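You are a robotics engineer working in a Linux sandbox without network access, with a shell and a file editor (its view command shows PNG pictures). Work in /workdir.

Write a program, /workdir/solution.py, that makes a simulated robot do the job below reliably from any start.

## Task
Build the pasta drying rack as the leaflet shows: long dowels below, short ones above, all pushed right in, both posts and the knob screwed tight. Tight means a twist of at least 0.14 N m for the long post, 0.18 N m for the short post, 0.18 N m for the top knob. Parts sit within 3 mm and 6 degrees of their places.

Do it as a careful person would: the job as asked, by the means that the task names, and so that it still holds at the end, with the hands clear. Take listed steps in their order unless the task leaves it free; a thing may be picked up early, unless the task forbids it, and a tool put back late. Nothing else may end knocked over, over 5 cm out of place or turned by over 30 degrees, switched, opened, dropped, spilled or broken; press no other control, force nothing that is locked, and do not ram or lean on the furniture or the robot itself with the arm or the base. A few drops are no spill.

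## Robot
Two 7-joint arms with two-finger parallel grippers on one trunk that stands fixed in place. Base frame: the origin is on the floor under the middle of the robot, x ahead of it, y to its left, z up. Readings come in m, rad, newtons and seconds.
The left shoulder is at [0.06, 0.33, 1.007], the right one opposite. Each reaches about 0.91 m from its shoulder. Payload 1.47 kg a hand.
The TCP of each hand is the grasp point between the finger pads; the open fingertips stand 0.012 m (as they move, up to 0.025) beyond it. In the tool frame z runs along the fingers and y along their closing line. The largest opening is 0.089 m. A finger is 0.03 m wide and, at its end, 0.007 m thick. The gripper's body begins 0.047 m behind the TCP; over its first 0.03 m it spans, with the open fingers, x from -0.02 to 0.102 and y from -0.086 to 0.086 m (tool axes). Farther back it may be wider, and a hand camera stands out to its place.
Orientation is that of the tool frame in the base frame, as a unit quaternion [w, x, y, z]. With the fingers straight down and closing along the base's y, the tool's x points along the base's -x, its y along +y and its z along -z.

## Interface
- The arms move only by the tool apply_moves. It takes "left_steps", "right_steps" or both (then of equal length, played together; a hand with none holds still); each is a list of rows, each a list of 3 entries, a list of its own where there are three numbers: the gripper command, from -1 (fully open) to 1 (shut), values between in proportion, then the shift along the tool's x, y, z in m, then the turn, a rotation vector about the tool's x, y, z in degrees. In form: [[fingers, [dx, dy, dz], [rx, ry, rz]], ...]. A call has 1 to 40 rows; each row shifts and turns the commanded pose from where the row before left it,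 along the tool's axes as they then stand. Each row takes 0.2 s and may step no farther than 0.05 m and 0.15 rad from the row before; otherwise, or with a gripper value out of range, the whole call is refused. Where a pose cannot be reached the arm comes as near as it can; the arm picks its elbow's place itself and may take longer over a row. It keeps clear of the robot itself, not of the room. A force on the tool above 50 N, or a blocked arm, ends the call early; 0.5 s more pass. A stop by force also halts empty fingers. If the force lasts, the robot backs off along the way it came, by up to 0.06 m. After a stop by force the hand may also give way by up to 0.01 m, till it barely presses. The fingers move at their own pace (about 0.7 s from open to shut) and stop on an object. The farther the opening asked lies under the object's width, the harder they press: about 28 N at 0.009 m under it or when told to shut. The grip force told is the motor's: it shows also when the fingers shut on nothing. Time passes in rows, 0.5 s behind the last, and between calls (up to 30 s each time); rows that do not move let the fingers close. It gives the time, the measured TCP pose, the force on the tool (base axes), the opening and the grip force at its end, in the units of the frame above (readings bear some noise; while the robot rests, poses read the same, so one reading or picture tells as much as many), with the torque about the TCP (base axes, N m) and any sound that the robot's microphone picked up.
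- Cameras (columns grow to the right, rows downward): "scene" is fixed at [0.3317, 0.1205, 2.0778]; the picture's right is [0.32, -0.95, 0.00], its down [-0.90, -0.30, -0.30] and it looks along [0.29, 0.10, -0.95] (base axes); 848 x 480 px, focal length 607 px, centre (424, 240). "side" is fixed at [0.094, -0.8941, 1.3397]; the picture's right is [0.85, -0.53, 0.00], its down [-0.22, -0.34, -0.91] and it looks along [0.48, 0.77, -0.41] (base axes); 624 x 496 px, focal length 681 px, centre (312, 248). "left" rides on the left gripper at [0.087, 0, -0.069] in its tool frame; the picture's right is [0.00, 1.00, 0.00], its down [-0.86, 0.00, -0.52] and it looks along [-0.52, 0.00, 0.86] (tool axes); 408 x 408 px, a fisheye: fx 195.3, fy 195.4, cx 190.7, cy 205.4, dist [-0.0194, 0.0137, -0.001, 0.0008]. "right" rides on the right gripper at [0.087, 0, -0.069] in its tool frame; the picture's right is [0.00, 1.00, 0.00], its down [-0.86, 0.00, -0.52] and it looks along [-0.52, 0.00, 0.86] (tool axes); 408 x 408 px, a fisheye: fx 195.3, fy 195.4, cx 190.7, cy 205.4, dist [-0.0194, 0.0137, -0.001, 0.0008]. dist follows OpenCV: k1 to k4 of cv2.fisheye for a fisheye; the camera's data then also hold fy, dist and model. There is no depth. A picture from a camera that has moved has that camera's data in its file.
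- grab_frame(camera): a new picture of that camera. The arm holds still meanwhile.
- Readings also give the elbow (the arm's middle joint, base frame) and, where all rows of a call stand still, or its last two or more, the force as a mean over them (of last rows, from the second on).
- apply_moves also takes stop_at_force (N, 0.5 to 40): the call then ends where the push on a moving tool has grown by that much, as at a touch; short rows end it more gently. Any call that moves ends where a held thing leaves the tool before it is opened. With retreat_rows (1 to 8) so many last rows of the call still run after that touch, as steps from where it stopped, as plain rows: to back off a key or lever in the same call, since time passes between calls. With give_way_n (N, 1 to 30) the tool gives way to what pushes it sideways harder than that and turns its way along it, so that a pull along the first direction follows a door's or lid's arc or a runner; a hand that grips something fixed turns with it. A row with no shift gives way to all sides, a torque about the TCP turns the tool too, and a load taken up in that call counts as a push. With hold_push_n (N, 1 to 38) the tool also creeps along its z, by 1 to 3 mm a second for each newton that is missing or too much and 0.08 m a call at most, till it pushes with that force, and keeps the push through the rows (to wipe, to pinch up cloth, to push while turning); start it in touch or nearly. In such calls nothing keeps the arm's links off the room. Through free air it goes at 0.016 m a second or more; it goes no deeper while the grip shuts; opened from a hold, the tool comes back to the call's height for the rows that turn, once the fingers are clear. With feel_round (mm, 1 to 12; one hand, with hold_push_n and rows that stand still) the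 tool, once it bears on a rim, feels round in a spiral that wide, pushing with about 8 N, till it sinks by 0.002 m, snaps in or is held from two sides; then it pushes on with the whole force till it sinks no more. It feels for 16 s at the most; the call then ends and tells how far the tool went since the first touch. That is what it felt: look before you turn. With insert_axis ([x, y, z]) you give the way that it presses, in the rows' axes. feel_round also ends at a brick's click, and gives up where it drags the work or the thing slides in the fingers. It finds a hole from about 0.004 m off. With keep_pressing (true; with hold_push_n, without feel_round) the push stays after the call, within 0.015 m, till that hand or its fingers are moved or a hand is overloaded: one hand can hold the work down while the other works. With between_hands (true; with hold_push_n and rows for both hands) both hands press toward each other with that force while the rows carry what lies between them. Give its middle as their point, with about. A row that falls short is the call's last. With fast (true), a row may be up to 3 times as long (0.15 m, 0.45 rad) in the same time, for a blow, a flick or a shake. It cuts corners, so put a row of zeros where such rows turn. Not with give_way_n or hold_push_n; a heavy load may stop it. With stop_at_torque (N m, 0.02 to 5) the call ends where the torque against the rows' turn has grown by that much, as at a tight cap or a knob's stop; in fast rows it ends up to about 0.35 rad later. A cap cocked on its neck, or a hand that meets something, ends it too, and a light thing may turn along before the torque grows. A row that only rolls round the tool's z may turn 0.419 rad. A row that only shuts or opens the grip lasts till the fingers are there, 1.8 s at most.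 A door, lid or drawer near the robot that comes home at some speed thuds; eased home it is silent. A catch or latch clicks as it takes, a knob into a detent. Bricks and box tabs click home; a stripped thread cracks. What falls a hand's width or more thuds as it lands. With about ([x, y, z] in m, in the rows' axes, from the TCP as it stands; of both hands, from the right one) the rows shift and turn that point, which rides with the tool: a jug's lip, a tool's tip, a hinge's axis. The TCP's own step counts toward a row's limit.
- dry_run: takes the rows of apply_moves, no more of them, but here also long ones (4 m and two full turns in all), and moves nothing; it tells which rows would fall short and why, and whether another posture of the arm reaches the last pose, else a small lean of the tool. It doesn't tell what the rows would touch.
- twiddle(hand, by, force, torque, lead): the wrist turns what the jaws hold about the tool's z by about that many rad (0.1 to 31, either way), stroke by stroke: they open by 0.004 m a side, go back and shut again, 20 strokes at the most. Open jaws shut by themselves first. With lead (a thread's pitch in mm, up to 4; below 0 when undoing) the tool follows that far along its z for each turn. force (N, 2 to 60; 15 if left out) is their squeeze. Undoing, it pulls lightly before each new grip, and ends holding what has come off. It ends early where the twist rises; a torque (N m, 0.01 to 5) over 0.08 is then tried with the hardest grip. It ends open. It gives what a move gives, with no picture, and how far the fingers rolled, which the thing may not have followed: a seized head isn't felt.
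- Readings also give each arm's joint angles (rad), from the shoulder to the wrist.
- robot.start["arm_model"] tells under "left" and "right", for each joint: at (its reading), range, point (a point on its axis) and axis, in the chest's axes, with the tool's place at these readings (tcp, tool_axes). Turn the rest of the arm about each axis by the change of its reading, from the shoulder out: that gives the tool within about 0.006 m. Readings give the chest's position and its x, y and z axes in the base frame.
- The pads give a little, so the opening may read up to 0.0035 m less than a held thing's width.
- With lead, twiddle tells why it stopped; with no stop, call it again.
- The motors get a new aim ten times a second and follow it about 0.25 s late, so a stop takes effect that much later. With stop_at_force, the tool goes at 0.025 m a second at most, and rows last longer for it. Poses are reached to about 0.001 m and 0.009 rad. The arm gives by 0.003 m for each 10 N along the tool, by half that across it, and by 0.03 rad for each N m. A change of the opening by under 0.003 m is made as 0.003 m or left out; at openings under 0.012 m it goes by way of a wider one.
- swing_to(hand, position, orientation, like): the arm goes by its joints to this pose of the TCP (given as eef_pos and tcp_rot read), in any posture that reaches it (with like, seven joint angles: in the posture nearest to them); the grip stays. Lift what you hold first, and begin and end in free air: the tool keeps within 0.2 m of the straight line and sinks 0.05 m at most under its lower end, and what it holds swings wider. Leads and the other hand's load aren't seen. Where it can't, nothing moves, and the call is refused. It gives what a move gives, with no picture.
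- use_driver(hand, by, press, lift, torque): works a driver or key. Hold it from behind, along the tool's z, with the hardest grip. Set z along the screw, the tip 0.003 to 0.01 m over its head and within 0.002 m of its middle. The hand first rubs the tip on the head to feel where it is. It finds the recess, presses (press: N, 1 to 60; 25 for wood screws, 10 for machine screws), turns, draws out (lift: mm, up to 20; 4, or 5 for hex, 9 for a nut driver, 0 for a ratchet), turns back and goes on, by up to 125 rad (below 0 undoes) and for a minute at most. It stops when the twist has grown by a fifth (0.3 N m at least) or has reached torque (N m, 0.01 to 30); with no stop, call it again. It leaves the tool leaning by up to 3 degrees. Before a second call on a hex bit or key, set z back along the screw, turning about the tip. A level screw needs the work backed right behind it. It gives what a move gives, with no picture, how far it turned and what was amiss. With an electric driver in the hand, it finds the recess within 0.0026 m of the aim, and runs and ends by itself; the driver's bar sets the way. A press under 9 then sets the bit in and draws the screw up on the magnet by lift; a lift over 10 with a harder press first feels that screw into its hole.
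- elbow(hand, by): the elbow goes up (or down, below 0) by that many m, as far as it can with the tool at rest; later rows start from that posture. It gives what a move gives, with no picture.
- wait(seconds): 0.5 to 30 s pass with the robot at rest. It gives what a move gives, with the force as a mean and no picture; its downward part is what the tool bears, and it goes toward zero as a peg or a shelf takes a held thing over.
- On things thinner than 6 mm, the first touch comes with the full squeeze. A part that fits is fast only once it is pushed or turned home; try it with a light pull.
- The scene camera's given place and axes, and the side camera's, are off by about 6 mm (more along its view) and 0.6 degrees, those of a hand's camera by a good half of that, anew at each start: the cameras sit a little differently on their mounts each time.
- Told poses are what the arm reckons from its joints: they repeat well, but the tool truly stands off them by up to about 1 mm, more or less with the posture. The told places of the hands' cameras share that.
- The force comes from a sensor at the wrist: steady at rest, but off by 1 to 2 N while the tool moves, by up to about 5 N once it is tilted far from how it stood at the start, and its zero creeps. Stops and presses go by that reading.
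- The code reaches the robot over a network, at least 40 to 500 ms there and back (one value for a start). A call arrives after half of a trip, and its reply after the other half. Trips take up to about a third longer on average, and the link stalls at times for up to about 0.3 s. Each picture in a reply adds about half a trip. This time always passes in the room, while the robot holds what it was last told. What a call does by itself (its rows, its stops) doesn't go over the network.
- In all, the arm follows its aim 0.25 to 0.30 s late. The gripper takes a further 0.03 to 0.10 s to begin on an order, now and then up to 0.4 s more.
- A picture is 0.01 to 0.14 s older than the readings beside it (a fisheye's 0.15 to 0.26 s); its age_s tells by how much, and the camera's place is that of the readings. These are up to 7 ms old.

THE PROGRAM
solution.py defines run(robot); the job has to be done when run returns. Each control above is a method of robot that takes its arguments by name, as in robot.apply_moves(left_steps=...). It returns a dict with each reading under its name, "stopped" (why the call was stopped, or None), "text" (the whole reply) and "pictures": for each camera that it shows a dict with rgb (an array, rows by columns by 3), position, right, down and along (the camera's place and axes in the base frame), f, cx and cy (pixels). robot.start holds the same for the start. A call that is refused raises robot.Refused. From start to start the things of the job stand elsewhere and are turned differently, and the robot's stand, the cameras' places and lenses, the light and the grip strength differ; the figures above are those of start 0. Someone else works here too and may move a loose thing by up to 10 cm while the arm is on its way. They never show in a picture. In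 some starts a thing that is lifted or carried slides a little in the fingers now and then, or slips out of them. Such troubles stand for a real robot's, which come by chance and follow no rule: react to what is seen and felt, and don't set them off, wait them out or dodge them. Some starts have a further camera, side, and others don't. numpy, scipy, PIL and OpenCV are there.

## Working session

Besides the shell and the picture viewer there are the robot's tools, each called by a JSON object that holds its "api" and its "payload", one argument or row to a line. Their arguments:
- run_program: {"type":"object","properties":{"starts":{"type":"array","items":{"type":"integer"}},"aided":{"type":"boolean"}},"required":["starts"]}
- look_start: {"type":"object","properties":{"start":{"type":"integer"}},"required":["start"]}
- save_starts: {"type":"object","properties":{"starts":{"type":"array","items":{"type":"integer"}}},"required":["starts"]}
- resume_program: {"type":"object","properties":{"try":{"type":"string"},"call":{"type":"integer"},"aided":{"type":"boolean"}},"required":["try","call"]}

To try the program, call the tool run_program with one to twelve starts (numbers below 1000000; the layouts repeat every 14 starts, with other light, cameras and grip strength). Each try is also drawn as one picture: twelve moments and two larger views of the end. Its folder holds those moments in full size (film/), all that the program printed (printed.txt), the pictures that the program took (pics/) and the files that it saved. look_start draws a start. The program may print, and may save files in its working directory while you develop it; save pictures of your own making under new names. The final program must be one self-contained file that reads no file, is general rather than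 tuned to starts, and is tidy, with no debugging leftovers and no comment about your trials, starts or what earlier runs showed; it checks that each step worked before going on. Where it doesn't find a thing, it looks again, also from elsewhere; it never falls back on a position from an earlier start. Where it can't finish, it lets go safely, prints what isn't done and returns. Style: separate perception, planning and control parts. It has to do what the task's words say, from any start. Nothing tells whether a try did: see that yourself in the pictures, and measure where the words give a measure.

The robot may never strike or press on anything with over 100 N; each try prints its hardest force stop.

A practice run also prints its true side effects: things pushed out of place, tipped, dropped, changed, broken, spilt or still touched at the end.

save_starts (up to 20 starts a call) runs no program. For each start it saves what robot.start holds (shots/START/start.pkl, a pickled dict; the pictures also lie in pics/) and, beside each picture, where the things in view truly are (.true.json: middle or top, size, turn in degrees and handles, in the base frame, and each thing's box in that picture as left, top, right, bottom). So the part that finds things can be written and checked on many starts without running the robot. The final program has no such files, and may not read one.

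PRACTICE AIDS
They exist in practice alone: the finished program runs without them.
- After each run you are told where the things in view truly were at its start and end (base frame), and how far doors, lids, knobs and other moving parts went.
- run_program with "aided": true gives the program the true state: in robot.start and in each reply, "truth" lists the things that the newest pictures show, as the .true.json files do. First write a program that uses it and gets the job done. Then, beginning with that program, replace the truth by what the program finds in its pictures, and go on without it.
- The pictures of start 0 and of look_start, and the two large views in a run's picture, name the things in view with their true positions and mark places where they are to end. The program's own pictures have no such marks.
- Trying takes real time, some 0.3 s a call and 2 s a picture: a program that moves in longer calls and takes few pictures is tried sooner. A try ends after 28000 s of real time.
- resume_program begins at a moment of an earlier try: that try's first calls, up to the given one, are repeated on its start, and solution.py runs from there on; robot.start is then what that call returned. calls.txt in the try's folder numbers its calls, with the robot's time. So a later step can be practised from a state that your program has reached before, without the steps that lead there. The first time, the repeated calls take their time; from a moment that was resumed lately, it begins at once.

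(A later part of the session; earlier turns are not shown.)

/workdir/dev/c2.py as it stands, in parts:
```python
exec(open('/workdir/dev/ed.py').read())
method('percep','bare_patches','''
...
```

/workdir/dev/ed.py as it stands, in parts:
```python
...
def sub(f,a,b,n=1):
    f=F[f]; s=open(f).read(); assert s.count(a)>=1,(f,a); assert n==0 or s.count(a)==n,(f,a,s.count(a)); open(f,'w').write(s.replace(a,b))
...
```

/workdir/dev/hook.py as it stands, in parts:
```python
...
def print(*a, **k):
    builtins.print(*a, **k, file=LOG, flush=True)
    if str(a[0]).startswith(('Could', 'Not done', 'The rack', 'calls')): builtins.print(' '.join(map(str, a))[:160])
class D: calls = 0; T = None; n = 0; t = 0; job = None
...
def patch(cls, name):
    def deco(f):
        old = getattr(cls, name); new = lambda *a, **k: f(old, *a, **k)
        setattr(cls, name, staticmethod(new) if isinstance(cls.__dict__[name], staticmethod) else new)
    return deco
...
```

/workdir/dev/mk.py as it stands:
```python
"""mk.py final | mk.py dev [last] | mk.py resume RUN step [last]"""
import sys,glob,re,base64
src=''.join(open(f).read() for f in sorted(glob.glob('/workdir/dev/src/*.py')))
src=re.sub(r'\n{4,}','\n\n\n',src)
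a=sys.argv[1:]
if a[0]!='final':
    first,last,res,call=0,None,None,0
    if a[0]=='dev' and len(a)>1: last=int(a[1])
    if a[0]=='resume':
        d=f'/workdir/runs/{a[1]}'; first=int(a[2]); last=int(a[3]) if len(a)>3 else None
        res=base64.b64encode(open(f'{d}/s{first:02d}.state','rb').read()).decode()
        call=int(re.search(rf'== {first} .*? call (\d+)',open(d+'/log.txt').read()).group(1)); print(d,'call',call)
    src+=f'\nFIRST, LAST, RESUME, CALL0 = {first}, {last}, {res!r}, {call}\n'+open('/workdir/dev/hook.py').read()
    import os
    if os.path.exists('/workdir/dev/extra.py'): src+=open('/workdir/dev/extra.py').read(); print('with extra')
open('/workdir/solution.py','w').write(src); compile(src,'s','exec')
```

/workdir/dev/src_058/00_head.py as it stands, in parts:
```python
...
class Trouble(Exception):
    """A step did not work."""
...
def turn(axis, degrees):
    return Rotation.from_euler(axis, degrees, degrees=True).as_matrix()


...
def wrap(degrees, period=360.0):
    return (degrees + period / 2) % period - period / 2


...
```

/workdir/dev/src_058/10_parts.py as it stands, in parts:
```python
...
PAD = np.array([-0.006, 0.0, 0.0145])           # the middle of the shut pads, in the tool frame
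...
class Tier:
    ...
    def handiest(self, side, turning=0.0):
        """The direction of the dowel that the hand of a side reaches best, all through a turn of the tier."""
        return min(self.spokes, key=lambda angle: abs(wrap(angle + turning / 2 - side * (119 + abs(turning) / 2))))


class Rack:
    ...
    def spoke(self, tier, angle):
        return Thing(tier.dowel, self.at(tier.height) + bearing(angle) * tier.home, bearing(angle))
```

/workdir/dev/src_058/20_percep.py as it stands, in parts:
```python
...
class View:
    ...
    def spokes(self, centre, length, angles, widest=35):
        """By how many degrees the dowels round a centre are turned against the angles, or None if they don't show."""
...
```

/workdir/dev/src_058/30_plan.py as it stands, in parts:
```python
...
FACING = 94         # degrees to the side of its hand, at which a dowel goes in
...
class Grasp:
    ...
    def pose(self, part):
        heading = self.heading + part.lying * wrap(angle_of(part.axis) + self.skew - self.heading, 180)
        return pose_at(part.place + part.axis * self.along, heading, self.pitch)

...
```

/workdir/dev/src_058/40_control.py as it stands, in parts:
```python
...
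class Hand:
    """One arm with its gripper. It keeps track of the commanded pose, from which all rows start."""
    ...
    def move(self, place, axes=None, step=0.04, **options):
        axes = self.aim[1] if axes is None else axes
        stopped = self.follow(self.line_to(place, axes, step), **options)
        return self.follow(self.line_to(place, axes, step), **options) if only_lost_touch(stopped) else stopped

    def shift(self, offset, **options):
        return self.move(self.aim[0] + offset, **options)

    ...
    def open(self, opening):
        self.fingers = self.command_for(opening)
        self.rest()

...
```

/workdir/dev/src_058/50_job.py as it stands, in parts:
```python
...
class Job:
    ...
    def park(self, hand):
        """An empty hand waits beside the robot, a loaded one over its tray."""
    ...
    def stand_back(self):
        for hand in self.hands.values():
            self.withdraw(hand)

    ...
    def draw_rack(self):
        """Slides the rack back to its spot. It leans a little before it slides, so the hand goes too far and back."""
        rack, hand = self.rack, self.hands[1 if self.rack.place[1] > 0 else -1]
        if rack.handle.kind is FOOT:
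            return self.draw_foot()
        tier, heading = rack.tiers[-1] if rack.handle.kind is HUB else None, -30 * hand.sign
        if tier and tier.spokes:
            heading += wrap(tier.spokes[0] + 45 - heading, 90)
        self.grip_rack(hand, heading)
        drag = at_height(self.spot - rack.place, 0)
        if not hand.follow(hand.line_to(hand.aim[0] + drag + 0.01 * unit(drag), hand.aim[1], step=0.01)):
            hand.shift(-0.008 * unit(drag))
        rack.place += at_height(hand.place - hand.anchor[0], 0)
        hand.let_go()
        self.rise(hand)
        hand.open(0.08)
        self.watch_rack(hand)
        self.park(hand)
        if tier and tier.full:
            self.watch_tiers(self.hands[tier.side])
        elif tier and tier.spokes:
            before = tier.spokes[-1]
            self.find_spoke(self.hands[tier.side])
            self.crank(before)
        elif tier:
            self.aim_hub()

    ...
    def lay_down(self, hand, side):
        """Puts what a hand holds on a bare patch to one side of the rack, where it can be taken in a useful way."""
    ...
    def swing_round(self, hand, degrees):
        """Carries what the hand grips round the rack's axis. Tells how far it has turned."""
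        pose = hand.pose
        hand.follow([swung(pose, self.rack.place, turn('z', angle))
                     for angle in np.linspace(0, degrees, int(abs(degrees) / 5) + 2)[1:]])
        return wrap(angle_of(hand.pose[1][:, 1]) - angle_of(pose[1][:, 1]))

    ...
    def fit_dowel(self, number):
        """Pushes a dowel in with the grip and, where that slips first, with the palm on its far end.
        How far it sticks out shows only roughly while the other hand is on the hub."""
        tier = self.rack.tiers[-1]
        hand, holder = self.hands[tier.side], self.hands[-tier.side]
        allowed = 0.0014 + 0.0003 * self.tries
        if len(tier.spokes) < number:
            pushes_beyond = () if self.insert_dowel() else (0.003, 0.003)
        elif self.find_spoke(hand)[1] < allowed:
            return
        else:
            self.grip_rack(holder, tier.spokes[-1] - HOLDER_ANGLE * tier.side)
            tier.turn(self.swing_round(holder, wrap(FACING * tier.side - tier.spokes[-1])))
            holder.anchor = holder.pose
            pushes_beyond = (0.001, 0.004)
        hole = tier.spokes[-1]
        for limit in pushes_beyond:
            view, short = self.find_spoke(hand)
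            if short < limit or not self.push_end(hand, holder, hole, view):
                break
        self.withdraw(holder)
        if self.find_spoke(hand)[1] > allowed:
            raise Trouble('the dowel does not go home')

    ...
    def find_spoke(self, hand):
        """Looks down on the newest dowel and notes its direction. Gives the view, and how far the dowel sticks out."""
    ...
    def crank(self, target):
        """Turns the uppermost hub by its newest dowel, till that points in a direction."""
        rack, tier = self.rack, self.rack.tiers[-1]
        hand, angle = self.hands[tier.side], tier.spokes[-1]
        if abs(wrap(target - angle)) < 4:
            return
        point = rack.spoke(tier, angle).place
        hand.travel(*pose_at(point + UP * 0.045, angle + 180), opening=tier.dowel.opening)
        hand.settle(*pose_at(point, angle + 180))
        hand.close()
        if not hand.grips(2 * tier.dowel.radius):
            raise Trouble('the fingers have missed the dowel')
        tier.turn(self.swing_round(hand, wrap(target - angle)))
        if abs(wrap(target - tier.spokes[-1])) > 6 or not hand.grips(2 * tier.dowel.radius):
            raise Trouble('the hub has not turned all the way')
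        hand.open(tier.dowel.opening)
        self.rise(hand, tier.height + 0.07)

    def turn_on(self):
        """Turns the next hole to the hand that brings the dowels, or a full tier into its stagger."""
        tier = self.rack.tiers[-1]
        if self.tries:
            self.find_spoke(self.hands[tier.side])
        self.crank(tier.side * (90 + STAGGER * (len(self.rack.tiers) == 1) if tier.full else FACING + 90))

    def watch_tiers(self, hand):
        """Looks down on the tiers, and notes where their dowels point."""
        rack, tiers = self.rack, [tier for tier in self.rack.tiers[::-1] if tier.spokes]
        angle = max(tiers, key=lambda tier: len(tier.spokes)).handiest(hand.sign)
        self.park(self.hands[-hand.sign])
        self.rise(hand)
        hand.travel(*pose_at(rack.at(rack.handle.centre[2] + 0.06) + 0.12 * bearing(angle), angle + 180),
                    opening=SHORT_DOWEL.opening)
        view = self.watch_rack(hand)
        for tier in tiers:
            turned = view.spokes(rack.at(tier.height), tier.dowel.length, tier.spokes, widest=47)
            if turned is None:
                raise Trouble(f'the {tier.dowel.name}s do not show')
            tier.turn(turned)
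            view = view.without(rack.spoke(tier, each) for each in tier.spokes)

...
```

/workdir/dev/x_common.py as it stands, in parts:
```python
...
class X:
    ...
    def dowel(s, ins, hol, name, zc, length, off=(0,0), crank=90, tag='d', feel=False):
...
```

View /workdir/view/m.png

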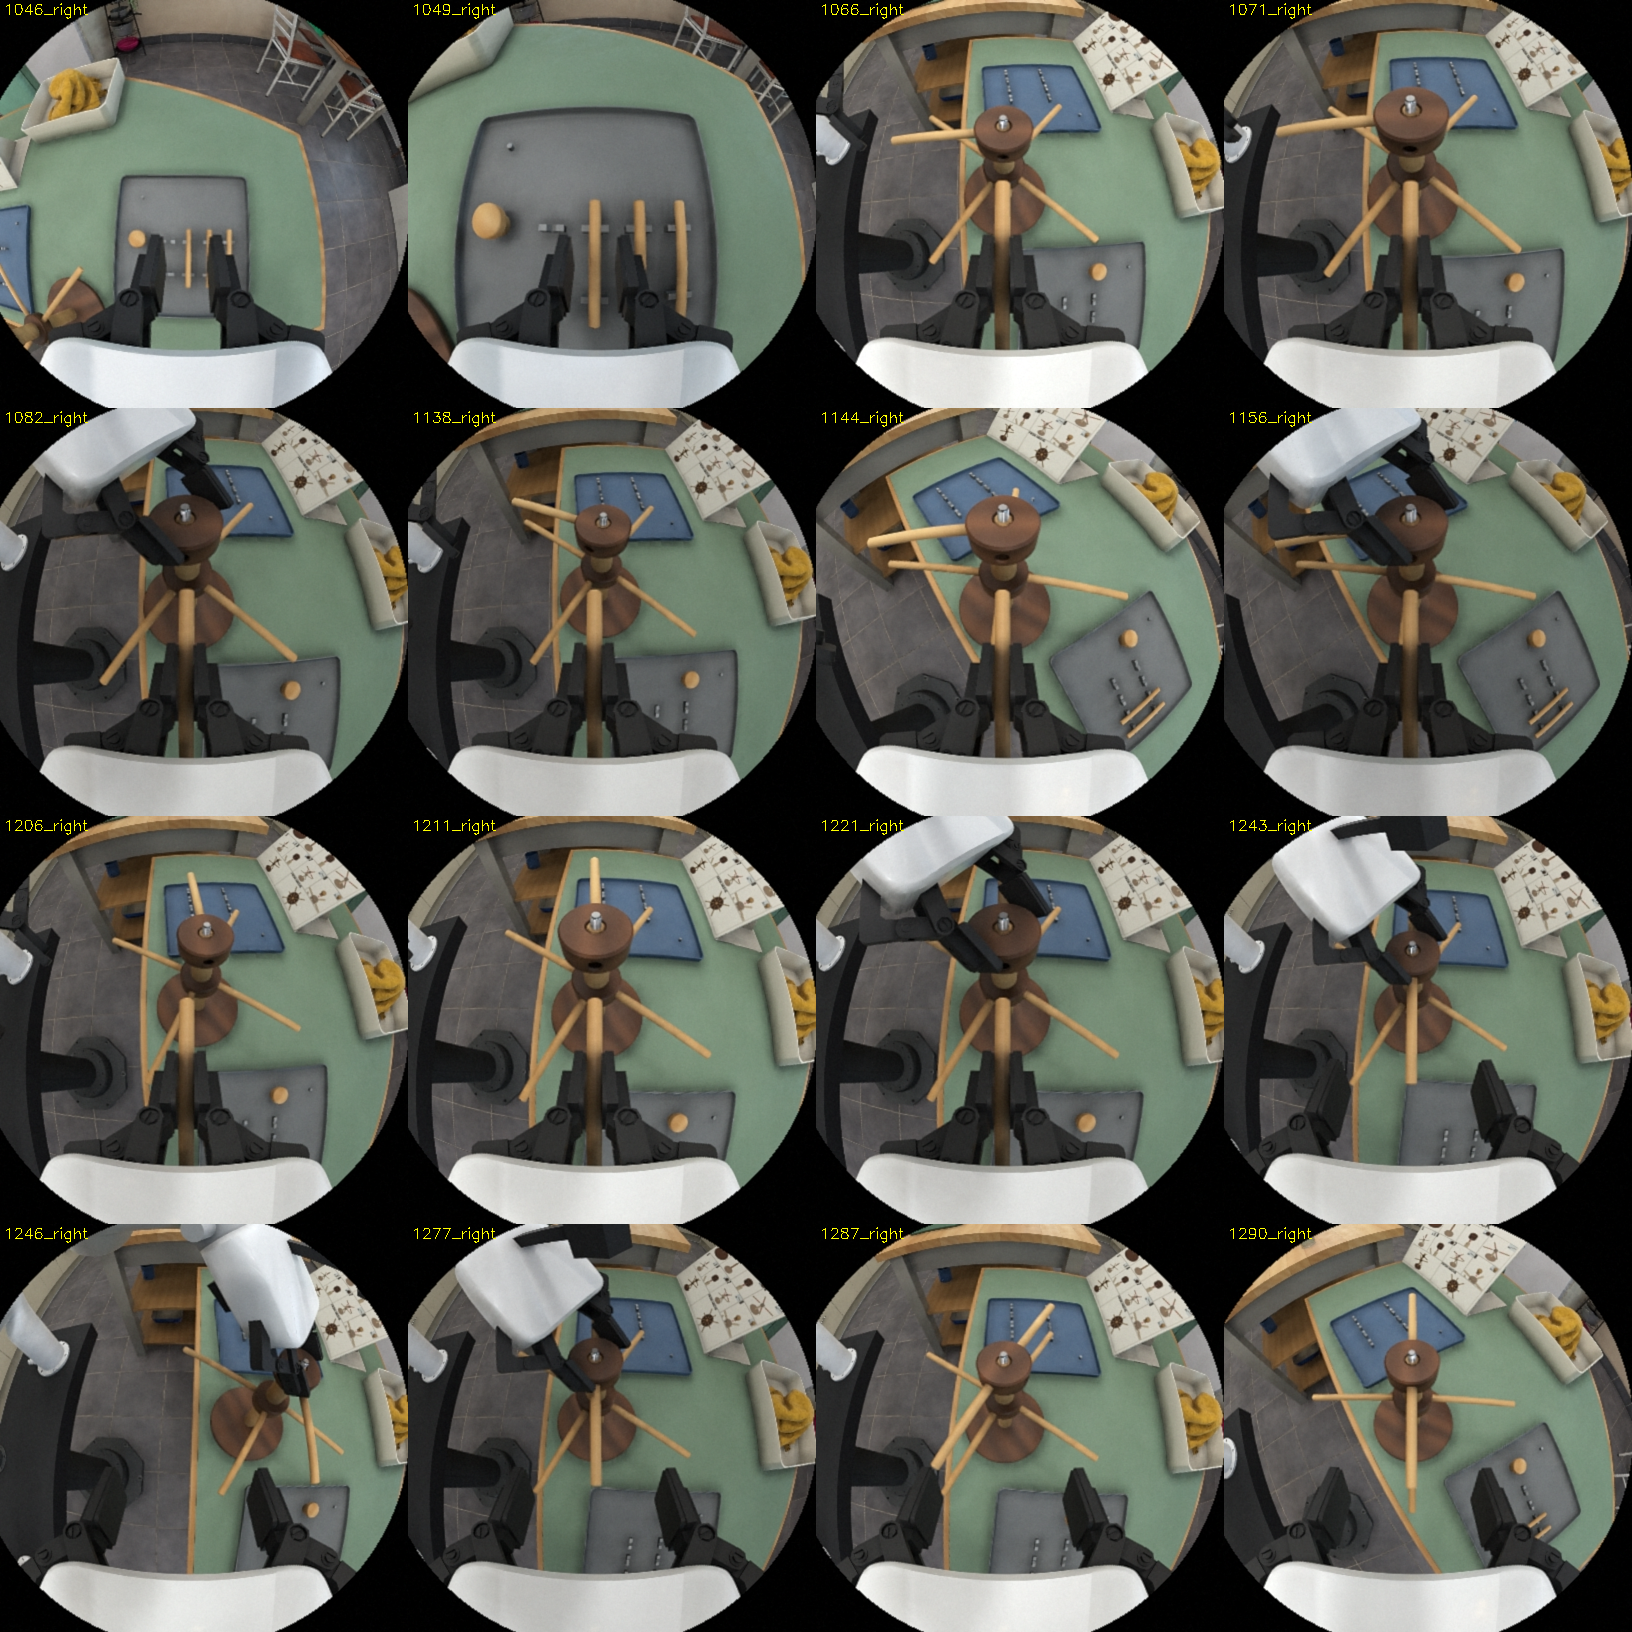

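```bash
cd /workdir && cat > /tmp/e.py <<'E'
exec(open('/workdir/dev/ed.py').read())
sub('job',"""        angle = max(tiers, key=lambda tier: len(tier.spokes)).handiest(hand.sign)
""","""        angle = tiers[0].handiest(hand.sign)
""")
sub('job',"tier.dowel.length, tier.spokes, widest=47)","tier.dowel.length, tier.spokes, 47 if tier.full else 85)")
sub('job','''        if tier and tier.full:
            self.watch_tiers(self.hands[tier.side])
        elif tier and tier.spokes:
            before = tier.spokes[-1]
            self.find_spoke(self.hands[tier.side])
            self.crank(before)
''','''        if tier and tier.spokes:
            self.turn_back(self.hands[tier.side], tier.spokes[-1])
''')
sub('job','''        if len(tier.spokes) < number:
            pushes_beyond''','''        if len(tier.spokes) < number:
            if self.tries and tier.spokes:
                self.turn_back(holder, (FACING + 90) * tier.side)
            pushes_beyond''')
sub('job','''        hand, angle = self.hands[tier.side], tier.spokes[-1]
        if abs(wrap(target - angle)) < 4:
            return
        point = rack.spoke(tier, angle).place
''','''        angle, by = tier.spokes[-1], wrap(target - tier.spokes[-1])
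        hand, point = self.hands[1 if wrap(angle + by / 2) > 0 else -1], rack.spoke(tier, angle).place
        if abs(by) < 4:
            return
        if hand.held is not None:
            self.lay_down(hand, tier.side)
        self.park(self.hands[-hand.sign])
''')
sub('job',"tier.turn(self.swing_round(hand, wrap(target - angle)))","tier.turn(self.swing_round(hand, by))")
sub('job','''    def turn_on(self):''','''    def turn_back(self, hand, direction):
        """A free hub may spin as it is let go. Unless it is full, its newest dowel is turned back to a direction."""
        tier = self.rack.tiers[-1]
        self.watch_tiers(hand)
        if not tier.full and abs(wrap(tier.spokes[-1] - direction)) > 10:
            self.crank(direction)
        self.stand_back()

    def turn_on(self):''')
E
python /tmp/e.py; python - <<'E'
import re,glob,collections
R=collections.defaultdict(list)
for f in sum([glob.glob(f'/workdir/runs/{r}_start*/log.txt') for r in '040 041 042 043 044 045 046 047 048 049 050 051 052'.split()],[]):
    for m in re.finditer(r'== (\d+) push (\w+) dowel (\d) in.*?(?=\n== |\Z)',open(f).read(),re.S):
        s=re.findall(r'spokes (\S+)',m.group(0))
        if s:
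            big=max([abs(float(x)) for x in s if x!='None'],default=0); v=[float(x) for x in s if x!='None' and abs(float(x))==big]
            R[(int(f[14:17])>=49,m.group(2),m.group(3))]+=v[:1]
for k in sorted(R): print(k,len(R[k]),[round(x) for x in R[k] if abs(x)>5])
E
grep -n "def let_go" -B1 -A6 dev/src/40_control.py; grep -n -A8 "def withdraw" dev/src_044/50_job.py
```

```text
(False, 'long', '1') 34 [6, 11, 9, -8, 6]
(False, 'long', '2') 23 [-22, 6]
(False, 'long', '3') 19 [-9]
(False, 'long', '4') 30 [-6, 19, 11, 14]
(False, 'short', '1') 16 [-9, -5]
(False, 'short', '2') 15 [-14, -7]
(False, 'short', '3') 14 [-9, -10]
(False, 'short', '4') 14 [-21, -8]
(True, 'long', '1') 9 [8, 12, 8]
(True, 'long', '2') 12 [14, 8]
(True, 'long', '3') 8 [5, 5, 8, 14, 10]
(True, 'long', '4') 8 [8, 6, 8]
(True, 'short', '1') 7 [-14, -39, -12, -28, -16]
(True, 'short', '2') 6 [-16, -10, -14, -9]
(True, 'short', '3') 5 [-11, -20, -28]
(True, 'short', '4') 4 [-15, -11, -9, -24]
172-
173:    def let_go(self):
174-        """Opens a little and backs off along the fingers, so that they lift nothing."""
175-        self.move(*self.pose)
176-        self.open(self.width + 0.015)
177-        self.shift(-0.04 * self.aim[1][:, 2])
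178-
179-    def swing(self, joints, splits=2):
46:    def withdraw(self, hand):
47-        """Lets go of what is fixed and gets out of the way. A loose part is kept, and stays over the table."""
48-        hand.move(*hand.pose)
49-        if hand.held is None and hand.fingers > 0.99:
50-            hand.open(hand.width + 0.02)
51-        near_rack = self.rack and np.linalg.norm((hand.place - self.rack.place)[:2]) < 0.12
52-        below = hand.place[2] - hand.load.place[2] if hand.held else 0.0
53-        self.rise(hand, self.rack.top + below + 0.05 if near_rack else 0.0)
54-        if hand.held is None:
```

```bash
cd /workdir && cat > dev/extra.py <<'E'

def yaw_now(h):
    T = h.body.robot.grab_frame(camera=h.side)['truth']; z = D.job.rack.tiers[-1].height
    return [t['yaw'] for t in T if t['name'] == 'hub' and abs(t['centre'][2] - z) < 0.01][:1]
D.lg = 0
def let_go(s):
    if not D.job.rack.tiers: s.move(*s.pose); s.open(s.width + 0.015); return s.shift(-0.04 * s.aim[1][:, 2])
    D.lg += 1; v = D.lg % 2; y = yaw_now(s); s.move(*s.pose); p = s.place
    s.open(s.width + (0.015, 0.024)[v]); y += yaw_now(s); d = (s.place - p) * 1000
    s.shift(-0.04 * s.aim[1][:, 2]); y += yaw_now(s)
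    print('    LETGO', ('narrow', 'wide')[v], y, d)
Hand.let_go = let_go
@patch(Job, 'grip_rack')
def _(old, s, hand, heading):
    old(s, hand, heading)
    if sys._getframe(2).f_code.co_name == 'insert_dowel':
        T = hand.body.robot.grab_frame(camera=hand.side)['truth']; z = s.rack.tiers[-1].height
        c = [t['centre'] for t in T if t['name'] == 'hub' and abs(t['centre'][2] - z) < 0.01]
        if c: print('    holder off', (hand.place + hand.pose[1] @ PAD - c[0]) @ turn('z', heading) * 1000)
        by = {8: 45, 10: -45, 20: -40, 22: 50}.get(D.step)
        if by and not s.tries and s.spots[0][1] < 0.06:
            s.swing_round(hand, by * s.rack.tiers[-1].side); raise Trouble('INJECT spin')
E
python dev/mk.py dev 23; mv dev/extra.py dev/extra_059.py
```

```text
with extra
```

{"api": "run_program", "payload": {
  "starts": [1010,1011],
  "aided": true
}}

```text
start 1010: the program ran to its end; ended at 1321 s after 1067 calls; force stops 0; side effects: none; picture: runs/059_start1010/film.png
truly, at the start (base frame, m): drying rack foot middle [0.696, 0.122, 0.757], turned -79.0 degrees; hub middle [0.626, 0.318, 0.758], turned -88.0 degrees; long dowel middle [0.684, 0.385, 0.761], turned -88.0 degrees; long dowel middle [0.682, 0.425, 0.761], turned -88.0 degrees; long dowel middle [0.681, 0.465, 0.761], turned -88.0 degrees; long dowel middle [0.679, 0.505, 0.761], turned -88.0 degrees; hub middle [0.676, -0.05, 0.758], turned -94.0 degrees; short dowel middle [0.731, -0.119, 0.761], turned -94.0 degrees; short dowel middle [0.729, -0.159, 0.761], turned -94.0 degrees; short dowel middle [0.726, -0.199, 0.761], turned -94.0 degrees; short dowel middle [0.723, -0.238, 0.761], turned -94.0 degrees; long post middle [0.811, 0.33, 0.816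], turned -88.0 degrees; short post middle [0.86, -0.067, 0.795], turned -94.0 degrees; top knob middle [0.77, -0.061, 0.763], turned -94.0 degrees; grey rack tray middle [0.755, -0.145, 0.749], turned -94.0 degrees
truly, at the end (base frame, m): drying rack foot middle [0.59, 0.118, 0.757], turned -74.0 degrees; hub middle [0.59, 0.117, 0.88], turned 132.0 degrees; long dowel middle [0.655, 0.176, 0.878], turned 132.0 degrees; long dowel middle [0.646, 0.05, 0.879], turned 39.0 degrees; long dowel middle [0.525, 0.058, 0.879], turned -47.0 degrees; long dowel middle [0.533, 0.185, 0.88], turned -141.0 degrees; hub middle [0.59, 0.117, 0.968], turned 79.0 degrees; short dowel middle [0.602, 0.184, 0.967], turned 170.0 degrees; short dowel middle [0.523, 0.13, 0.967], turned -101.0 degrees; short dowel middle [0.578, 0.05, 0.968], turned -10.0 degrees; short dowel middle [0.723, -0.239, 0.761], turned -94.0 degrees; long post middle [0.59, 0.118, 0.834], turned -124.0 degrees; short post middle [0.59, 0.118, 0.943], turned -82.0 degrees; top knob middle [0.77, -0.062, 0.763], turned -94.0 degrees
Could not push long dowel 2 in: the dowel does not go home.
Could not push long dowel 4 in: the dowel does not go home.
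The rack is built.
calls 1067 t 1320.9

start 1011: the program crashed; ended at 489 s after 388 calls; force stops 0; side effects: pr long1 is still touched; picture: runs/059_start1011/film.png
truly, at the start (base frame, m): drying rack foot middle [0.703, -0.012, 0.757], turned 43.0 degrees; hub middle [0.62, 0.205, 0.758], turned -88.0 degrees; long dowel middle [0.678, 0.272, 0.761], turned -88.0 degrees; long dowel middle [0.677, 0.312, 0.761], turned -88.0 degrees; long dowel middle [0.676, 0.352, 0.761], turned -88.0 degrees; long dowel middle [0.675, 0.392, 0.761], turned -88.0 degrees; hub middle [0.61, -0.205, 0.758], turned -90.0 degrees; short dowel middle [0.67, -0.27, 0.761], turned -90.0 degrees; short dowel middle [0.67, -0.31, 0.761], turned -90.0 degrees; short dowel middle [0.67, -0.35, 0.761], turned -90.0 degrees; short dowel middle [0.67, -0.39, 0.761], turned -90.0 degrees; long post middle [0.805, 0.216, 0.816], turned -88.0 degrees; short post middle [0.795, -0.21, 0.795], turned -90.0 degrees; top knob middle [0.705, -0.21, 0.763], turned -90.0 degrees; blue rack tray middle [0.702, 0.298, 0.749], turned -88.0 degrees
truly, at the end (base frame, m): drying rack foot middle [0.599, -0.013, 0.757], turned 43.0 degrees; hub middle [0.599, -0.014, 0.88], turned -41.0 degrees; long dowel middle [0.543, -0.081, 0.878], turned -40.0 degrees; long dowel middle [0.683, 0.267, 0.961], turned -90.0 degrees; long dowel middle [0.676, 0.351, 0.761], turned -88.0 degrees; long dowel middle [0.675, 0.391, 0.761], turned -88.0 degrees; hub middle [0.61, -0.205, 0.758], turned -90.0 degrees; short dowel middle [0.67, -0.27, 0.761], turned -90.0 degrees; short dowel middle [0.67, -0.31, 0.761], turned -90.0 degrees; short dowel middle [0.67, -0.35, 0.761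], turned -90.0 degrees; short dowel middle [0.67, -0.39, 0.761], turned -90.0 degrees; long post middle [0.599, -0.013, 0.834], turned -120.0 degrees; short post middle [0.795, -0.21, 0.795], turned -90.0 degrees; top knob middle [0.705, -0.21, 0.763], turned -90.0 degrees; blue rack tray middle [0.703, 0.296, 0.749], turned -88.0 degrees; leaflet middle [1.024, 0.41, 0.873], turned -90.0 degrees
Could not push long dowel 2 in: INJECT spin.
Traceback (most recent call last):
  File "solution.py", line 2281, in run
    D.calls = CALL0; _run(Proxy(robot)); print('calls', D.calls, 't', D.t)
                     ~~~~^^^^^^^^^^^^^^
  File "solution.py", line 2113, in run
    while steps and job.attempt(steps[0][0], job.get_ready, steps[0][1]):
                    ~~~~~~~~~~~^^^^^^^^^^^^^^^^^^^^^^^^^^^^^^^^^^^^^^^^^
  File "solution.py", line 1383, in attempt
    action()
    ~~~~~~^^
  File "solution.py", line 2276, in f
    return action(*a)
  File "solution.py", line 1922, in fit_dowel
    self.turn_back(holder, (FACING + 90) * tier.side)
    ~~~~~~~~~~~~~~^^^^^^^^^^^^^^^^^^^^^^^^^^^^^^^^^^^
  File "solution.py", line 2058, in turn_back
    self.watch_tiers(hand)
    ~~~~~~~~~~~~~~~~^^^^^^
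  File "solution.py", line 2161, in <lambda>
    old = getattr(cls, name); new = lambda *a, **k: f(old, *a, **k)
                                                    ~^^^^^^^^^^^^^^
  File "solution.py", line 2260, in _
    old(s, *a); T = [t for t in s.rack.tiers if t.spokes]; print('    tiers', [round(t.spokes[-1], 1) for t in T], 'stagger %.1f' % wrap(T[-1].spokes[0] - T[0].spokes[0] - 45, 90))
    ~~~^^^^^^^
  File "solution.py", line 2080, in watch_tiers
    turned = view.spokes(rack.at(tier.height), tier.dowel.length, tier.spokes, 47 if tier.full else 85)
  File "solution.py", line 2161, in <lambda>
    old = getattr(cls, name); new = lambda *a, **k: f(old, *a, **k)
                                                    ~^^^^^^^^^^^^^^
TypeError: _() takes 5 positional arguments but 6 were given
```

```bash
cd /workdir; grep -E "LETGO|holder off" runs/059_start1010/log.txt | cut -c1-200; wc -l dev/src/*.py
```

```text
    holder off [2.7 0.4 4.9]
    LETGO wide [-174.0, -174.0, -174.0] [0. 0. 0.]
    holder off [1.7 0.  4.7]
    LETGO narrow [-88.0, -88.0, -88.0] [ 0.  -0.1  0.1]
    LETGO wide [-83.0, -95.0, -95.0] [ 0.9 -0.6 -0.1]
    holder off [3.  0.3 2.9]
    LETGO narrow [7.0, 7.0, 7.0] [ 0.1 -0.1 -0.1]
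    holder off [2.4 0.3 4.7]
    LETGO wide [98.0, 111.0, 111.0] [ 0.  -0.8 -0.3]
    LETGO narrow [96.0, 97.0, 97.0] [ 0.1 -0.2 -0.1]
    holder off [1.7 0.7 3.8]
    LETGO wide [-96.0, -107.0, -107.0] [ 0.3  0.4 -0.5]
    holder off [2.6 0.4 4.8]
    LETGO narrow [176.0, 173.0, 173.0] [ 0.3  0.6 -0.2]
    holder off [2.  1.2 4.4]
    LETGO wide [85.0, 79.0, 79.0] [0.2 0.  0.3]
    64 dev/src/00_head.py
   232 dev/src/10_parts.py
   580 dev/src/20_percep.py
   206 dev/src/30_plan.py
   260 dev/src/40_control.py
   774 dev/src/50_job.py
  2116 total
```

```bash
cd /workdir; cat dev/src/job.py
```

```text
cat: dev/src/job.py: No such file or directory
```

```bash
cd /workdir; cat dev/src/50_job.py | head -420
```

```text
# ---------------------------------------------------------------- the job

class Job:
    """The steps of the leaflet. Each raises Trouble if it does not work, and may then be tried again."""

    def __init__(self, robot):
        self.body = Body(robot)
        self.eyes = Eyes(self.body)
        self.hands = {hand.sign: hand for hand in self.body.hands.values()}
        self.loose = []
        self.rack = None
        self.spot = None                    # where the rack is built
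        self.spots = []                     # where else it could be
        self.scene = None
        self.clutter = np.zeros((0, 3))     # what was seen to lie round a stray part
        self.failed = []                    # the poses in which a part could not be taken
        self.tries = 0

    def steps(self):
        steps = [('find the parts', self.take_stock), ('draw the foot near', self.draw_foot)]
        for post, dowel in ((LONG_POST, LONG_DOWEL), (SHORT_POST, SHORT_DOWEL)):
            steps += [(f'set the {post.name} on', partial(self.mount, post)),
                      (f'screw the {post.name} tight', self.tighten),
                      (f'slide a hub onto the {post.name}', partial(self.mount, HUB, dowel)),
                      ('turn a hole of that hub to the side', self.aim_hub)]
            for number in range(1, 5):
                steps += [(f'push {dowel.name} {number} in', partial(self.fit_dowel, number)),
                          ('turn the hub on', self.turn_on)]
        return steps + [('stagger the tiers', self.stagger),
                        ('set the top knob on', partial(self.mount, KNOB)),
                        ('see that the tiers are still staggered', self.stagger),
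                        ('screw the top knob tight', self.tighten)]

    def attempt(self, name, *actions):
        """Tries a step several times. Tells whether it has worked."""
        for self.tries in range(6):
            try:
                for action in actions:
                    action()
                return True
            except (Trouble, ValueError, cv2.error, self.body.robot.Refused) as trouble:
                print(f'Could not {name}: {trouble}.')
        return False

    # -- getting about

    @property
    def cruise(self):
        """A height for the TCP at which the fingers pass over the loose parts and the rack."""
        return max(self.eyes.table + 0.2, self.rack.top + 0.04 if self.rack else 0.0)

    def rise(self, hand, z=0.0):
        z = max(z, self.cruise)
        if hand.aim[0][2] < z - 0.005:
            hand.move(at_height(hand.aim[0], z))

    def park(self, hand):
        """An empty hand waits beside the robot, a loaded one over its tray."""
        if hand.held is None:
            place, axes = np.array([0.36, hand.sign * 0.48, self.eyes.table + 0.34]), tool_axes(0, 20)
        else:
            place, axes = at_height(self.spot + [0.08, hand.sign * 0.28, 0], self.cruise + 0.03), tool_axes(0)
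        if np.linalg.norm(hand.place - place) > 0.01:
            hand.travel(place, axes)

    def withdraw(self, hand):
        """Lets go of what is fixed and gets out of the way. A loose part is kept."""
        hand.move(*hand.pose)
        if not hand.loaded:
            hand.held = None
            if hand.fingers > 0.99:
                hand.let_go()
        self.rise(hand, self.cruise + (max(hand.place[2] - hand.load.place[2], 0) if hand.held else 0.0))
        self.park(hand)

    def stand_back(self):
        for hand in self.hands.values():
            self.withdraw(hand)

    def set_down(self):
        """Takes the hands away, and puts what they still hold on the table."""
        self.stand_back()
        for hand in self.hands.values():
            if hand.held is not None:
                self.lay_down(hand, hand.sign)
                self.park(hand)

    def get_ready(self):
        """Before a step is tried again, the hands get clear. Before any step, the rack has to be at its spot."""
        if self.tries:
            self.stand_back()
        if self.rack and self.rack.drawn and np.linalg.norm((self.rack.place - self.spot)[:2]) > 0.022:
            self.set_down()
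            self.draw_rack()

    def side_of(self, part):
        return 1 if part.place[1] > self.spot[1] else -1

    # -- finding

    def lookouts(self):
        """Views of the table: by the scene camera first, then by the hands' cameras from several places."""
        self.stand_back()
        self.scene = self.eyes.look('scene')
        if self.rack is None:
            self.eyes.find_table(self.scene)
        yield self.scene
        for side, (x, y, heading) in product(self.hands, ((0.52, 0.45, 0), (0.72, 0.25, -15), (0.52, 0.12, -25))):
            hand = self.hands[side]
            self.park(self.hands[-side])
            hand.travel(*pose_at(np.array([x, y * side, self.cruise + 0.03]), heading * side), opening=0.004)
            yield self.eyes.look(hand.side)

    def take_stock(self):
        """Finds the foot and the hubs; each hand's camera then looks at the tray round one hub from many sides."""
        eyes, feet, hubs = self.eyes, [], []
        for view in self.lookouts():
            feet = feet or eyes.as_laid_out(view, FOOT)
            hubs += eyes.as_laid_out(view.without(hubs), HUB)
            if feet and len(hubs) >= 2:
                break
        else:
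            raise Trouble('the foot and the hubs are not to be seen')
        foot, heights, shifts, seen = feet[0], [], [], []
        for side, hub in zip((-1, 1), sorted(hubs[:2], key=lambda each: each.place[1])):
            hand, views = self.hands[side], []
            self.park(self.hands[-side])
            for pose in survey_poses(hub, side):
                hand.travel(*pose, opening=0.004)
                views.append(eyes.look(hand.side))
            parts, table = eyes.calibrate(hand.side, views, foot, hub)
            heights.append(table)
            shifts += [part.place - guess.place for part in parts for guess in (foot, hub) if guess.kind is part.kind]
            seen += parts
        eyes.table = np.mean(heights)
        shift = at_height(np.median(shifts, axis=0) if shifts else 0 * UP, 0)
        self.loose = [part for part in seen if part.kind is not FOOT]
        eyes.match_scene(self.scene, self.loose, shift)
        self.rack = Rack(Thing(FOOT, at_height(foot.place + shift, eyes.table)))
        self.spot = eyes.work_spot(self.scene, self.rack.parts[0])
        self.spots = [self.spot + [0, aside, 0] for aside in (0, 0.045, -0.045)]
        for kind in (LONG_DOWEL, SHORT_DOWEL):
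            self.loose += eyes.as_laid_out(self.scene, kind)[:KIT[kind]]

    def missing(self, kind):
        known = self.rack.things + self.loose + [hand.held for hand in self.hands.values() if hand.held]
        return sum(thing.kind is kind for thing in known) < KIT[kind]

    def alike(self, kind):
        """The known things that could be taken for a part of a kind."""
        return [thing for thing in self.rack.things + self.loose if thing.kind.wood == kind.wood]

    def find_again(self, kind):
        """Looks all over the table for a part that has fallen or has been moved."""
        wrong = []
        for view in self.lookouts():
            for guess in self.eyes.strays(view.without(self.alike(kind)), kind, self.eyes.within_reach)[:3]:
                if all(separation(guess, other) > 0.03 for other in wrong):
                    part = self.inspect(guess)
                    if part is not None:
                        self.loose.append(part)
                        return
                    wrong.append(guess)

    def inspect(self, guess):
        """Looks from three sides at what seems to be a stray part, and at what lies round it. Gives it, or None."""
        eyes, hand = self.eyes, self.hands[self.side_of(guess)]
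        heading, views = angle_of(guess.place - hand.chain.shoulder), []
        self.park(self.hands[-hand.sign])
        for offset in ((-0.13, 0, 0), (-0.04, 0.08, 0), (-0.04, -0.08, 0)):
            place, axes = pose_at(at_height(guess.centre, eyes.table + 0.18) + turn('z', heading) @ offset, heading)
            if hand.chain.gets_down_to(place, axes):
                hand.travel(at_height(place, self.cruise), axes, opening=0.004)
                if clearance(place, axes, 0.004, self.rack.things + self.loose) > 0.02:
                    hand.move(place)
                views.append(eyes.look(hand.side).without(self.rack.things[1:]))
                self.rise(hand)
        if len(views) < 2:
            return None
        self.clutter = eyes.clutter(views, guess.centre)
        return eyes.pin_down(views, guess, self.alike(guess.kind))

    def way_to_take(self, part, side):
        """The best grasp for a loose part, or None. A dowel has to get into the hand of the given side.
        After a grasp has failed, the like of it is shunned, and so is whatever was seen round the part."""
        first = side if part.kind.lies else self.side_of(part)
        ways = [*grasps(self.hands[first], part), *grasps(self.hands[-first], part, RELAY if part.kind.lies else 0.05)]
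        near = [other for other in self.loose if other is not part and separation(other, part) < 0.2]
        for grasp, pose in product(ways, self.failed):
            grasp.flaw += 0.25 * grasp.likeness(part, pose)
        if self.failed:
            near.append(Clutter(self.clutter, near + [part]))
        return best_grasp(ways, part, near, self.rack)

    def choose(self, kind, side):
        """A loose part of a kind and the way to take it: the nearest to the rack on a side that is easy to take."""
        if self.missing(kind):
            self.find_again(kind)
        parts, options = [part for part in self.loose if part.kind is kind], []
        for part in sorted(parts, key=lambda each: np.linalg.norm(each.place - self.spot - [0, 0.1 * side, 0])):
            grasp = self.way_to_take(part, side)
            if grasp is not None:
                options.append((part, grasp))
                if grasp.flaw < 0.04:
                    break
        if not parts:
            raise Trouble(f'no {kind.name} is to be seen')
        if not options:
            self.make_room(parts[0], side)
            raise Trouble(f'the {kind.name} is out of reach')
        return min(options, key=lambda option: option[1].flaw)

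    def make_room(self, part, side):
        """Picks another spot for the rack, at which its dowels keep the fingers from a part no longer."""
        rack, here, best = self.rack, self.rack.place, -np.inf
        for spot in self.spots:
            rack.place = at_height(spot, here[2])
            grasp = self.way_to_take(part, side)
            if grasp is not None and grasp.merit > best and rack.parts[0].distance(part.centre) > 0:
                self.spot, best = spot, grasp.merit
        rack.place = here

    def watch_rack(self, hand, by_stud=False):
        view = self.eyes.look(hand.side)
        self.rack.place = self.eyes.rack_place(view, self.rack, by_stud)
        return view

    # -- the foot

    def draw_foot(self):
        """Takes the foot by its stud and slides it over the table to the work spot."""
        rack, hand = self.rack, self.hands[1 if self.spot[1] > 0 else -1]
        heading, stud = -15 * hand.sign, rack.place[2] + FOOT.grip
        self.park(self.hands[-hand.sign])
        for over in (0.17, 0.04):
            for _ in range(3):
                before = rack.at(stud + over)
                if over > 0.1:
                    hand.travel(*pose_at(before - 0.03 * bearing(heading), heading), opening=FOOT.opening)
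                else:
                    hand.move(*pose_at(before, heading))
                self.watch_rack(hand)
                if np.linalg.norm(rack.at(before[2]) - before) < 0.015:
                    break
        place, axes = pose_at(rack.at(stud), heading)
        hand.settle(place + UP * 0.016, axes)
        if hand.move(place - UP * 0.004, step=0.003, stop_at_force=3) is None:
            raise Trouble('the fingers do not touch the foot')
        rise = hand.place[2] - TOUCH_HEIGHT - self.eyes.table
        hand.settle(at_height(place, hand.place[2] + 0.002), axes)
        hand.close()
        if not hand.grips(0.008):
            raise Trouble('the fingers have missed the stud')
        if abs(rise) < 0.005:
            self.eyes.set_table(self.eyes.table + rise - np.clip(rise / 2, -0.001, 0.001))
            rack.place[2] = self.eyes.table
            for part in self.loose:
                part.place[2] = self.eyes.table + part.kind.in_tray
        drag = at_height(self.spot - rack.place, 0)
        place = hand.place + drag
        hand.move(place, step=0.015)
        hand.move(*hand.corrected(place, axes))
        hand.move(*hand.pose)
        rack.place += drag
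        hand.open(FOOT.opening)
        self.rise(hand)
        self.watch_rack(hand)
        if np.linalg.norm((rack.place - self.spot)[:2]) > 0.015:
            raise Trouble('the foot has not come along')
        rack.drawn = True

    def draw_rack(self):
        """Slides the rack back to its spot. It leans a little before it slides, so the hand goes too far and back."""
        rack, hand = self.rack, self.hands[1 if self.rack.place[1] > 0 else -1]
        if rack.handle.kind is FOOT:
            return self.draw_foot()
        tier, heading = rack.tiers[-1] if rack.handle.kind is HUB else None, -30 * hand.sign
        if tier and tier.spokes:
            heading += wrap(tier.spokes[0] + 45 - heading, 90)
        self.grip_rack(hand, heading)
        drag = at_height(self.spot - rack.place, 0)
        if not hand.follow(hand.line_to(hand.aim[0] + drag + 0.01 * unit(drag), hand.aim[1], step=0.01)):
            hand.shift(-0.008 * unit(drag))
        rack.place += at_height(hand.place - hand.anchor[0], 0)
        hand.let_go()
        self.rise(hand)
        hand.open(0.08)
        self.watch_rack(hand)
        self.park(hand)
        if tier and tier.spokes:
            self.turn_back(self.hands[tier.side], tier.spokes[-1])
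        elif tier:
            self.aim_hub()

    # -- picking up

    def fetch(self, kind, side):
        """Gives a hand that holds a part so that it can be fitted; for a dowel, the hand of the given side.
        A part that has failed to go on several times is laid down and taken anew."""
        for picked in range(4):
            for hand in self.hands.values():
                if hand.held is not None:
                    hand.check_grip()
                    useful = handy(hand.held) and hand.grips(2 * kind.radius) and (hand.sign == side or not kind.lies)
                    if useful and (picked or self.tries != 3):
                        return hand
                    self.lay_down(hand, side or hand.sign)
            self.pick_up(kind, side)
        raise Trouble(f'the {kind.name} cannot be taken in a useful way')

    def pick_up(self, kind, side):
        """Looks at the part twice on the way down, as it may be moved meanwhile."""
        for _ in range(4):
            part, grasp = self.choose(kind, side)
            hand = grasp.hand
            self.park(self.hands[-hand.sign])
            self.rise(hand)
            place, axes = grasp.pose(part)
            hover = max(self.cruise, part.top + 0.09)
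            hand.travel(at_height(place, hover), axes, grasp.opening)
            if self.spy(hand, part) < 0.04:
                place, axes = grasp.pose(part)
                hand.move(at_height(place, part.top + 0.055), axes)
                if self.spy(hand, part) < 0.01:
                    break
                self.rise(hand)
        else:
            raise Trouble(f'the {kind.name} does not stay in one place')
        self.loose = [other for other in self.loose if other.kind is not kind or separation(other, part) > 0.008]
        self.failed.append(grasp.pose(part))
        place, axes = grasp.pose(part)
        hand.settle(at_height(place, part.top + 0.045), axes)
        if hand.move(place, step=0.005, stop_at_force=8) or hand.force[2] > 2.5:
            if hand.place[2] - place[2] > 0.011:
                raise Trouble(f'the fingers have met something beside the {kind.name}')
            place[2] = hand.place[2] + 0.0015
        hand.settle(place, axes)
        if part.lying and not kind.stub:
            part = part.toward(axes[:, 0] * (1 if kind.lies else -1))
        held = part.into(*hand.pose)
        hand.close()
        if not hand.grips(2 * kind.radius, 0.008):
            raise Trouble(f'the fingers have missed the {kind.name}')
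        self.failed, self.clutter = [], self.clutter[:0]
        axis = unit(held.axis * [1, 0, 1])
        hand.held = Thing(kind, (held.place + held.axis * grasp.along) * [1, 0, 1] - axis * grasp.along, axis)
        hand.shift(UP * 0.03, step=0.015)
        self.rise(hand, hover)
        hand.check_grip()

    def lay_down(self, hand, side):
        """Puts what a hand holds on a bare patch to one side of the rack, where it can be taken in a useful way."""
        held, rack = hand.held, self.rack
        for patch, heading in self.eyes.bare_patches(self.scene, self.spot + [0.05, 0.2 * side, 0]):
            place, axes = resting_pose(held, patch, heading)
            if (rack.parts[0].distance(patch) > 0.09 and hand.chain.gets_down_to(place, axes)
                    and clearance(place, axes, 0.06, rack.things + self.loose) > 0.01):
                grasp = self.way_to_take(held.out_of(place, axes), side)
                if grasp is not None and grasp.flaw < RELAY:
                    break
        else:
            raise Trouble(f'there is no room to put the {held.kind.name} down')
        self.park(self.hands[-hand.sign])
        self.rise(hand)
        hand.travel(at_height(place, self.cruise), axes)
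        hand.settle(place + UP * 0.05, axes)
        hand.move(place - UP * 0.015, step=0.005, stop_at_force=4)
        hand.move(*hand.pose)
        hand.open(2 * held.kind.radius + 0.02)
        hand.held = None
        self.rise(hand)

    def spy(self, hand, part):
        """Looks at a loose part and notes where it is. Tells how far that is from where it was."""
        view = self.eyes.look(hand.side).without(self.rack.things[part.kind.wood == 'light':])
        found = self.eyes.track(view, part)
        if found is None:
            self.loose.remove(part)
            raise Trouble(f'the {part.kind.name} is not where it was')
        moved = np.linalg.norm(found.centre - part.centre)
        part.place, part.axis = found.place, found.axis
        return moved

    def check_load(self, hand):
        """Looks at the held part and the rack: from above, and from the side with the other hand's camera.
        The second view is moved so that it shows the rack in the same place. Gives the first view."""
        rack, other = self.rack, self.hands[-hand.sign]
        hand.check_grip()
        by_stud = not hand.held.kind.lies
        middle, aside = (hand.load.centre + rack.at(rack.top)) / 2, hand.pose[1][:, 1]
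        self.rise(other)
        other.travel(at_height(middle, hand.place[2] + 0.01) - 0.15 * aside * np.sign(aside[0]),
                     tool_axes(40 * hand.sign, 40))
        views = [self.watch_rack(hand, by_stud), self.eyes.look(other.side)]
        views[1].told_place += rack.place - self.eyes.rack_place(views[1], rack, by_stud)
        hand.check_grip()
        alike = [thing for thing in rack.things if thing.kind.lies and hand.held.kind.wood == 'light']
        hand.held = self.eyes.measure_load([view.without(alike) for view in views], hand).into(*hand.pose)
        if not handy(hand.held):
            raise Trouble(f'the {hand.held.kind.name} has slid too far in the fingers')
        return views[0]

    # -- posts, hubs and the knob

    def mount(self, kind, dowel=None):
        """Sets a part onto the top of the stack. A hub is for the given kind of dowels."""
        rack, hand = self.rack, self.hands[1 if self.tries % 2 else -1]
        side = 1 if sum(self.side_of(part) for part in self.loose if part.kind is dowel) > 0 else -1
        part = self.look_on_top(kind) if self.missing(kind) else None
        if part is None:
            hand = self.fetch(kind, side if dowel else 0)
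            self.set_on(hand)
            hand = self.hands[-hand.sign]
            part = self.eyes.on_top(self.eyes.look(hand.side), rack, kind)
        if part is not None and rack.jams(part):
            self.work_down(hand, part)
            part = self.look_on_top(kind)
        if part is None or rack.jams(part):
```

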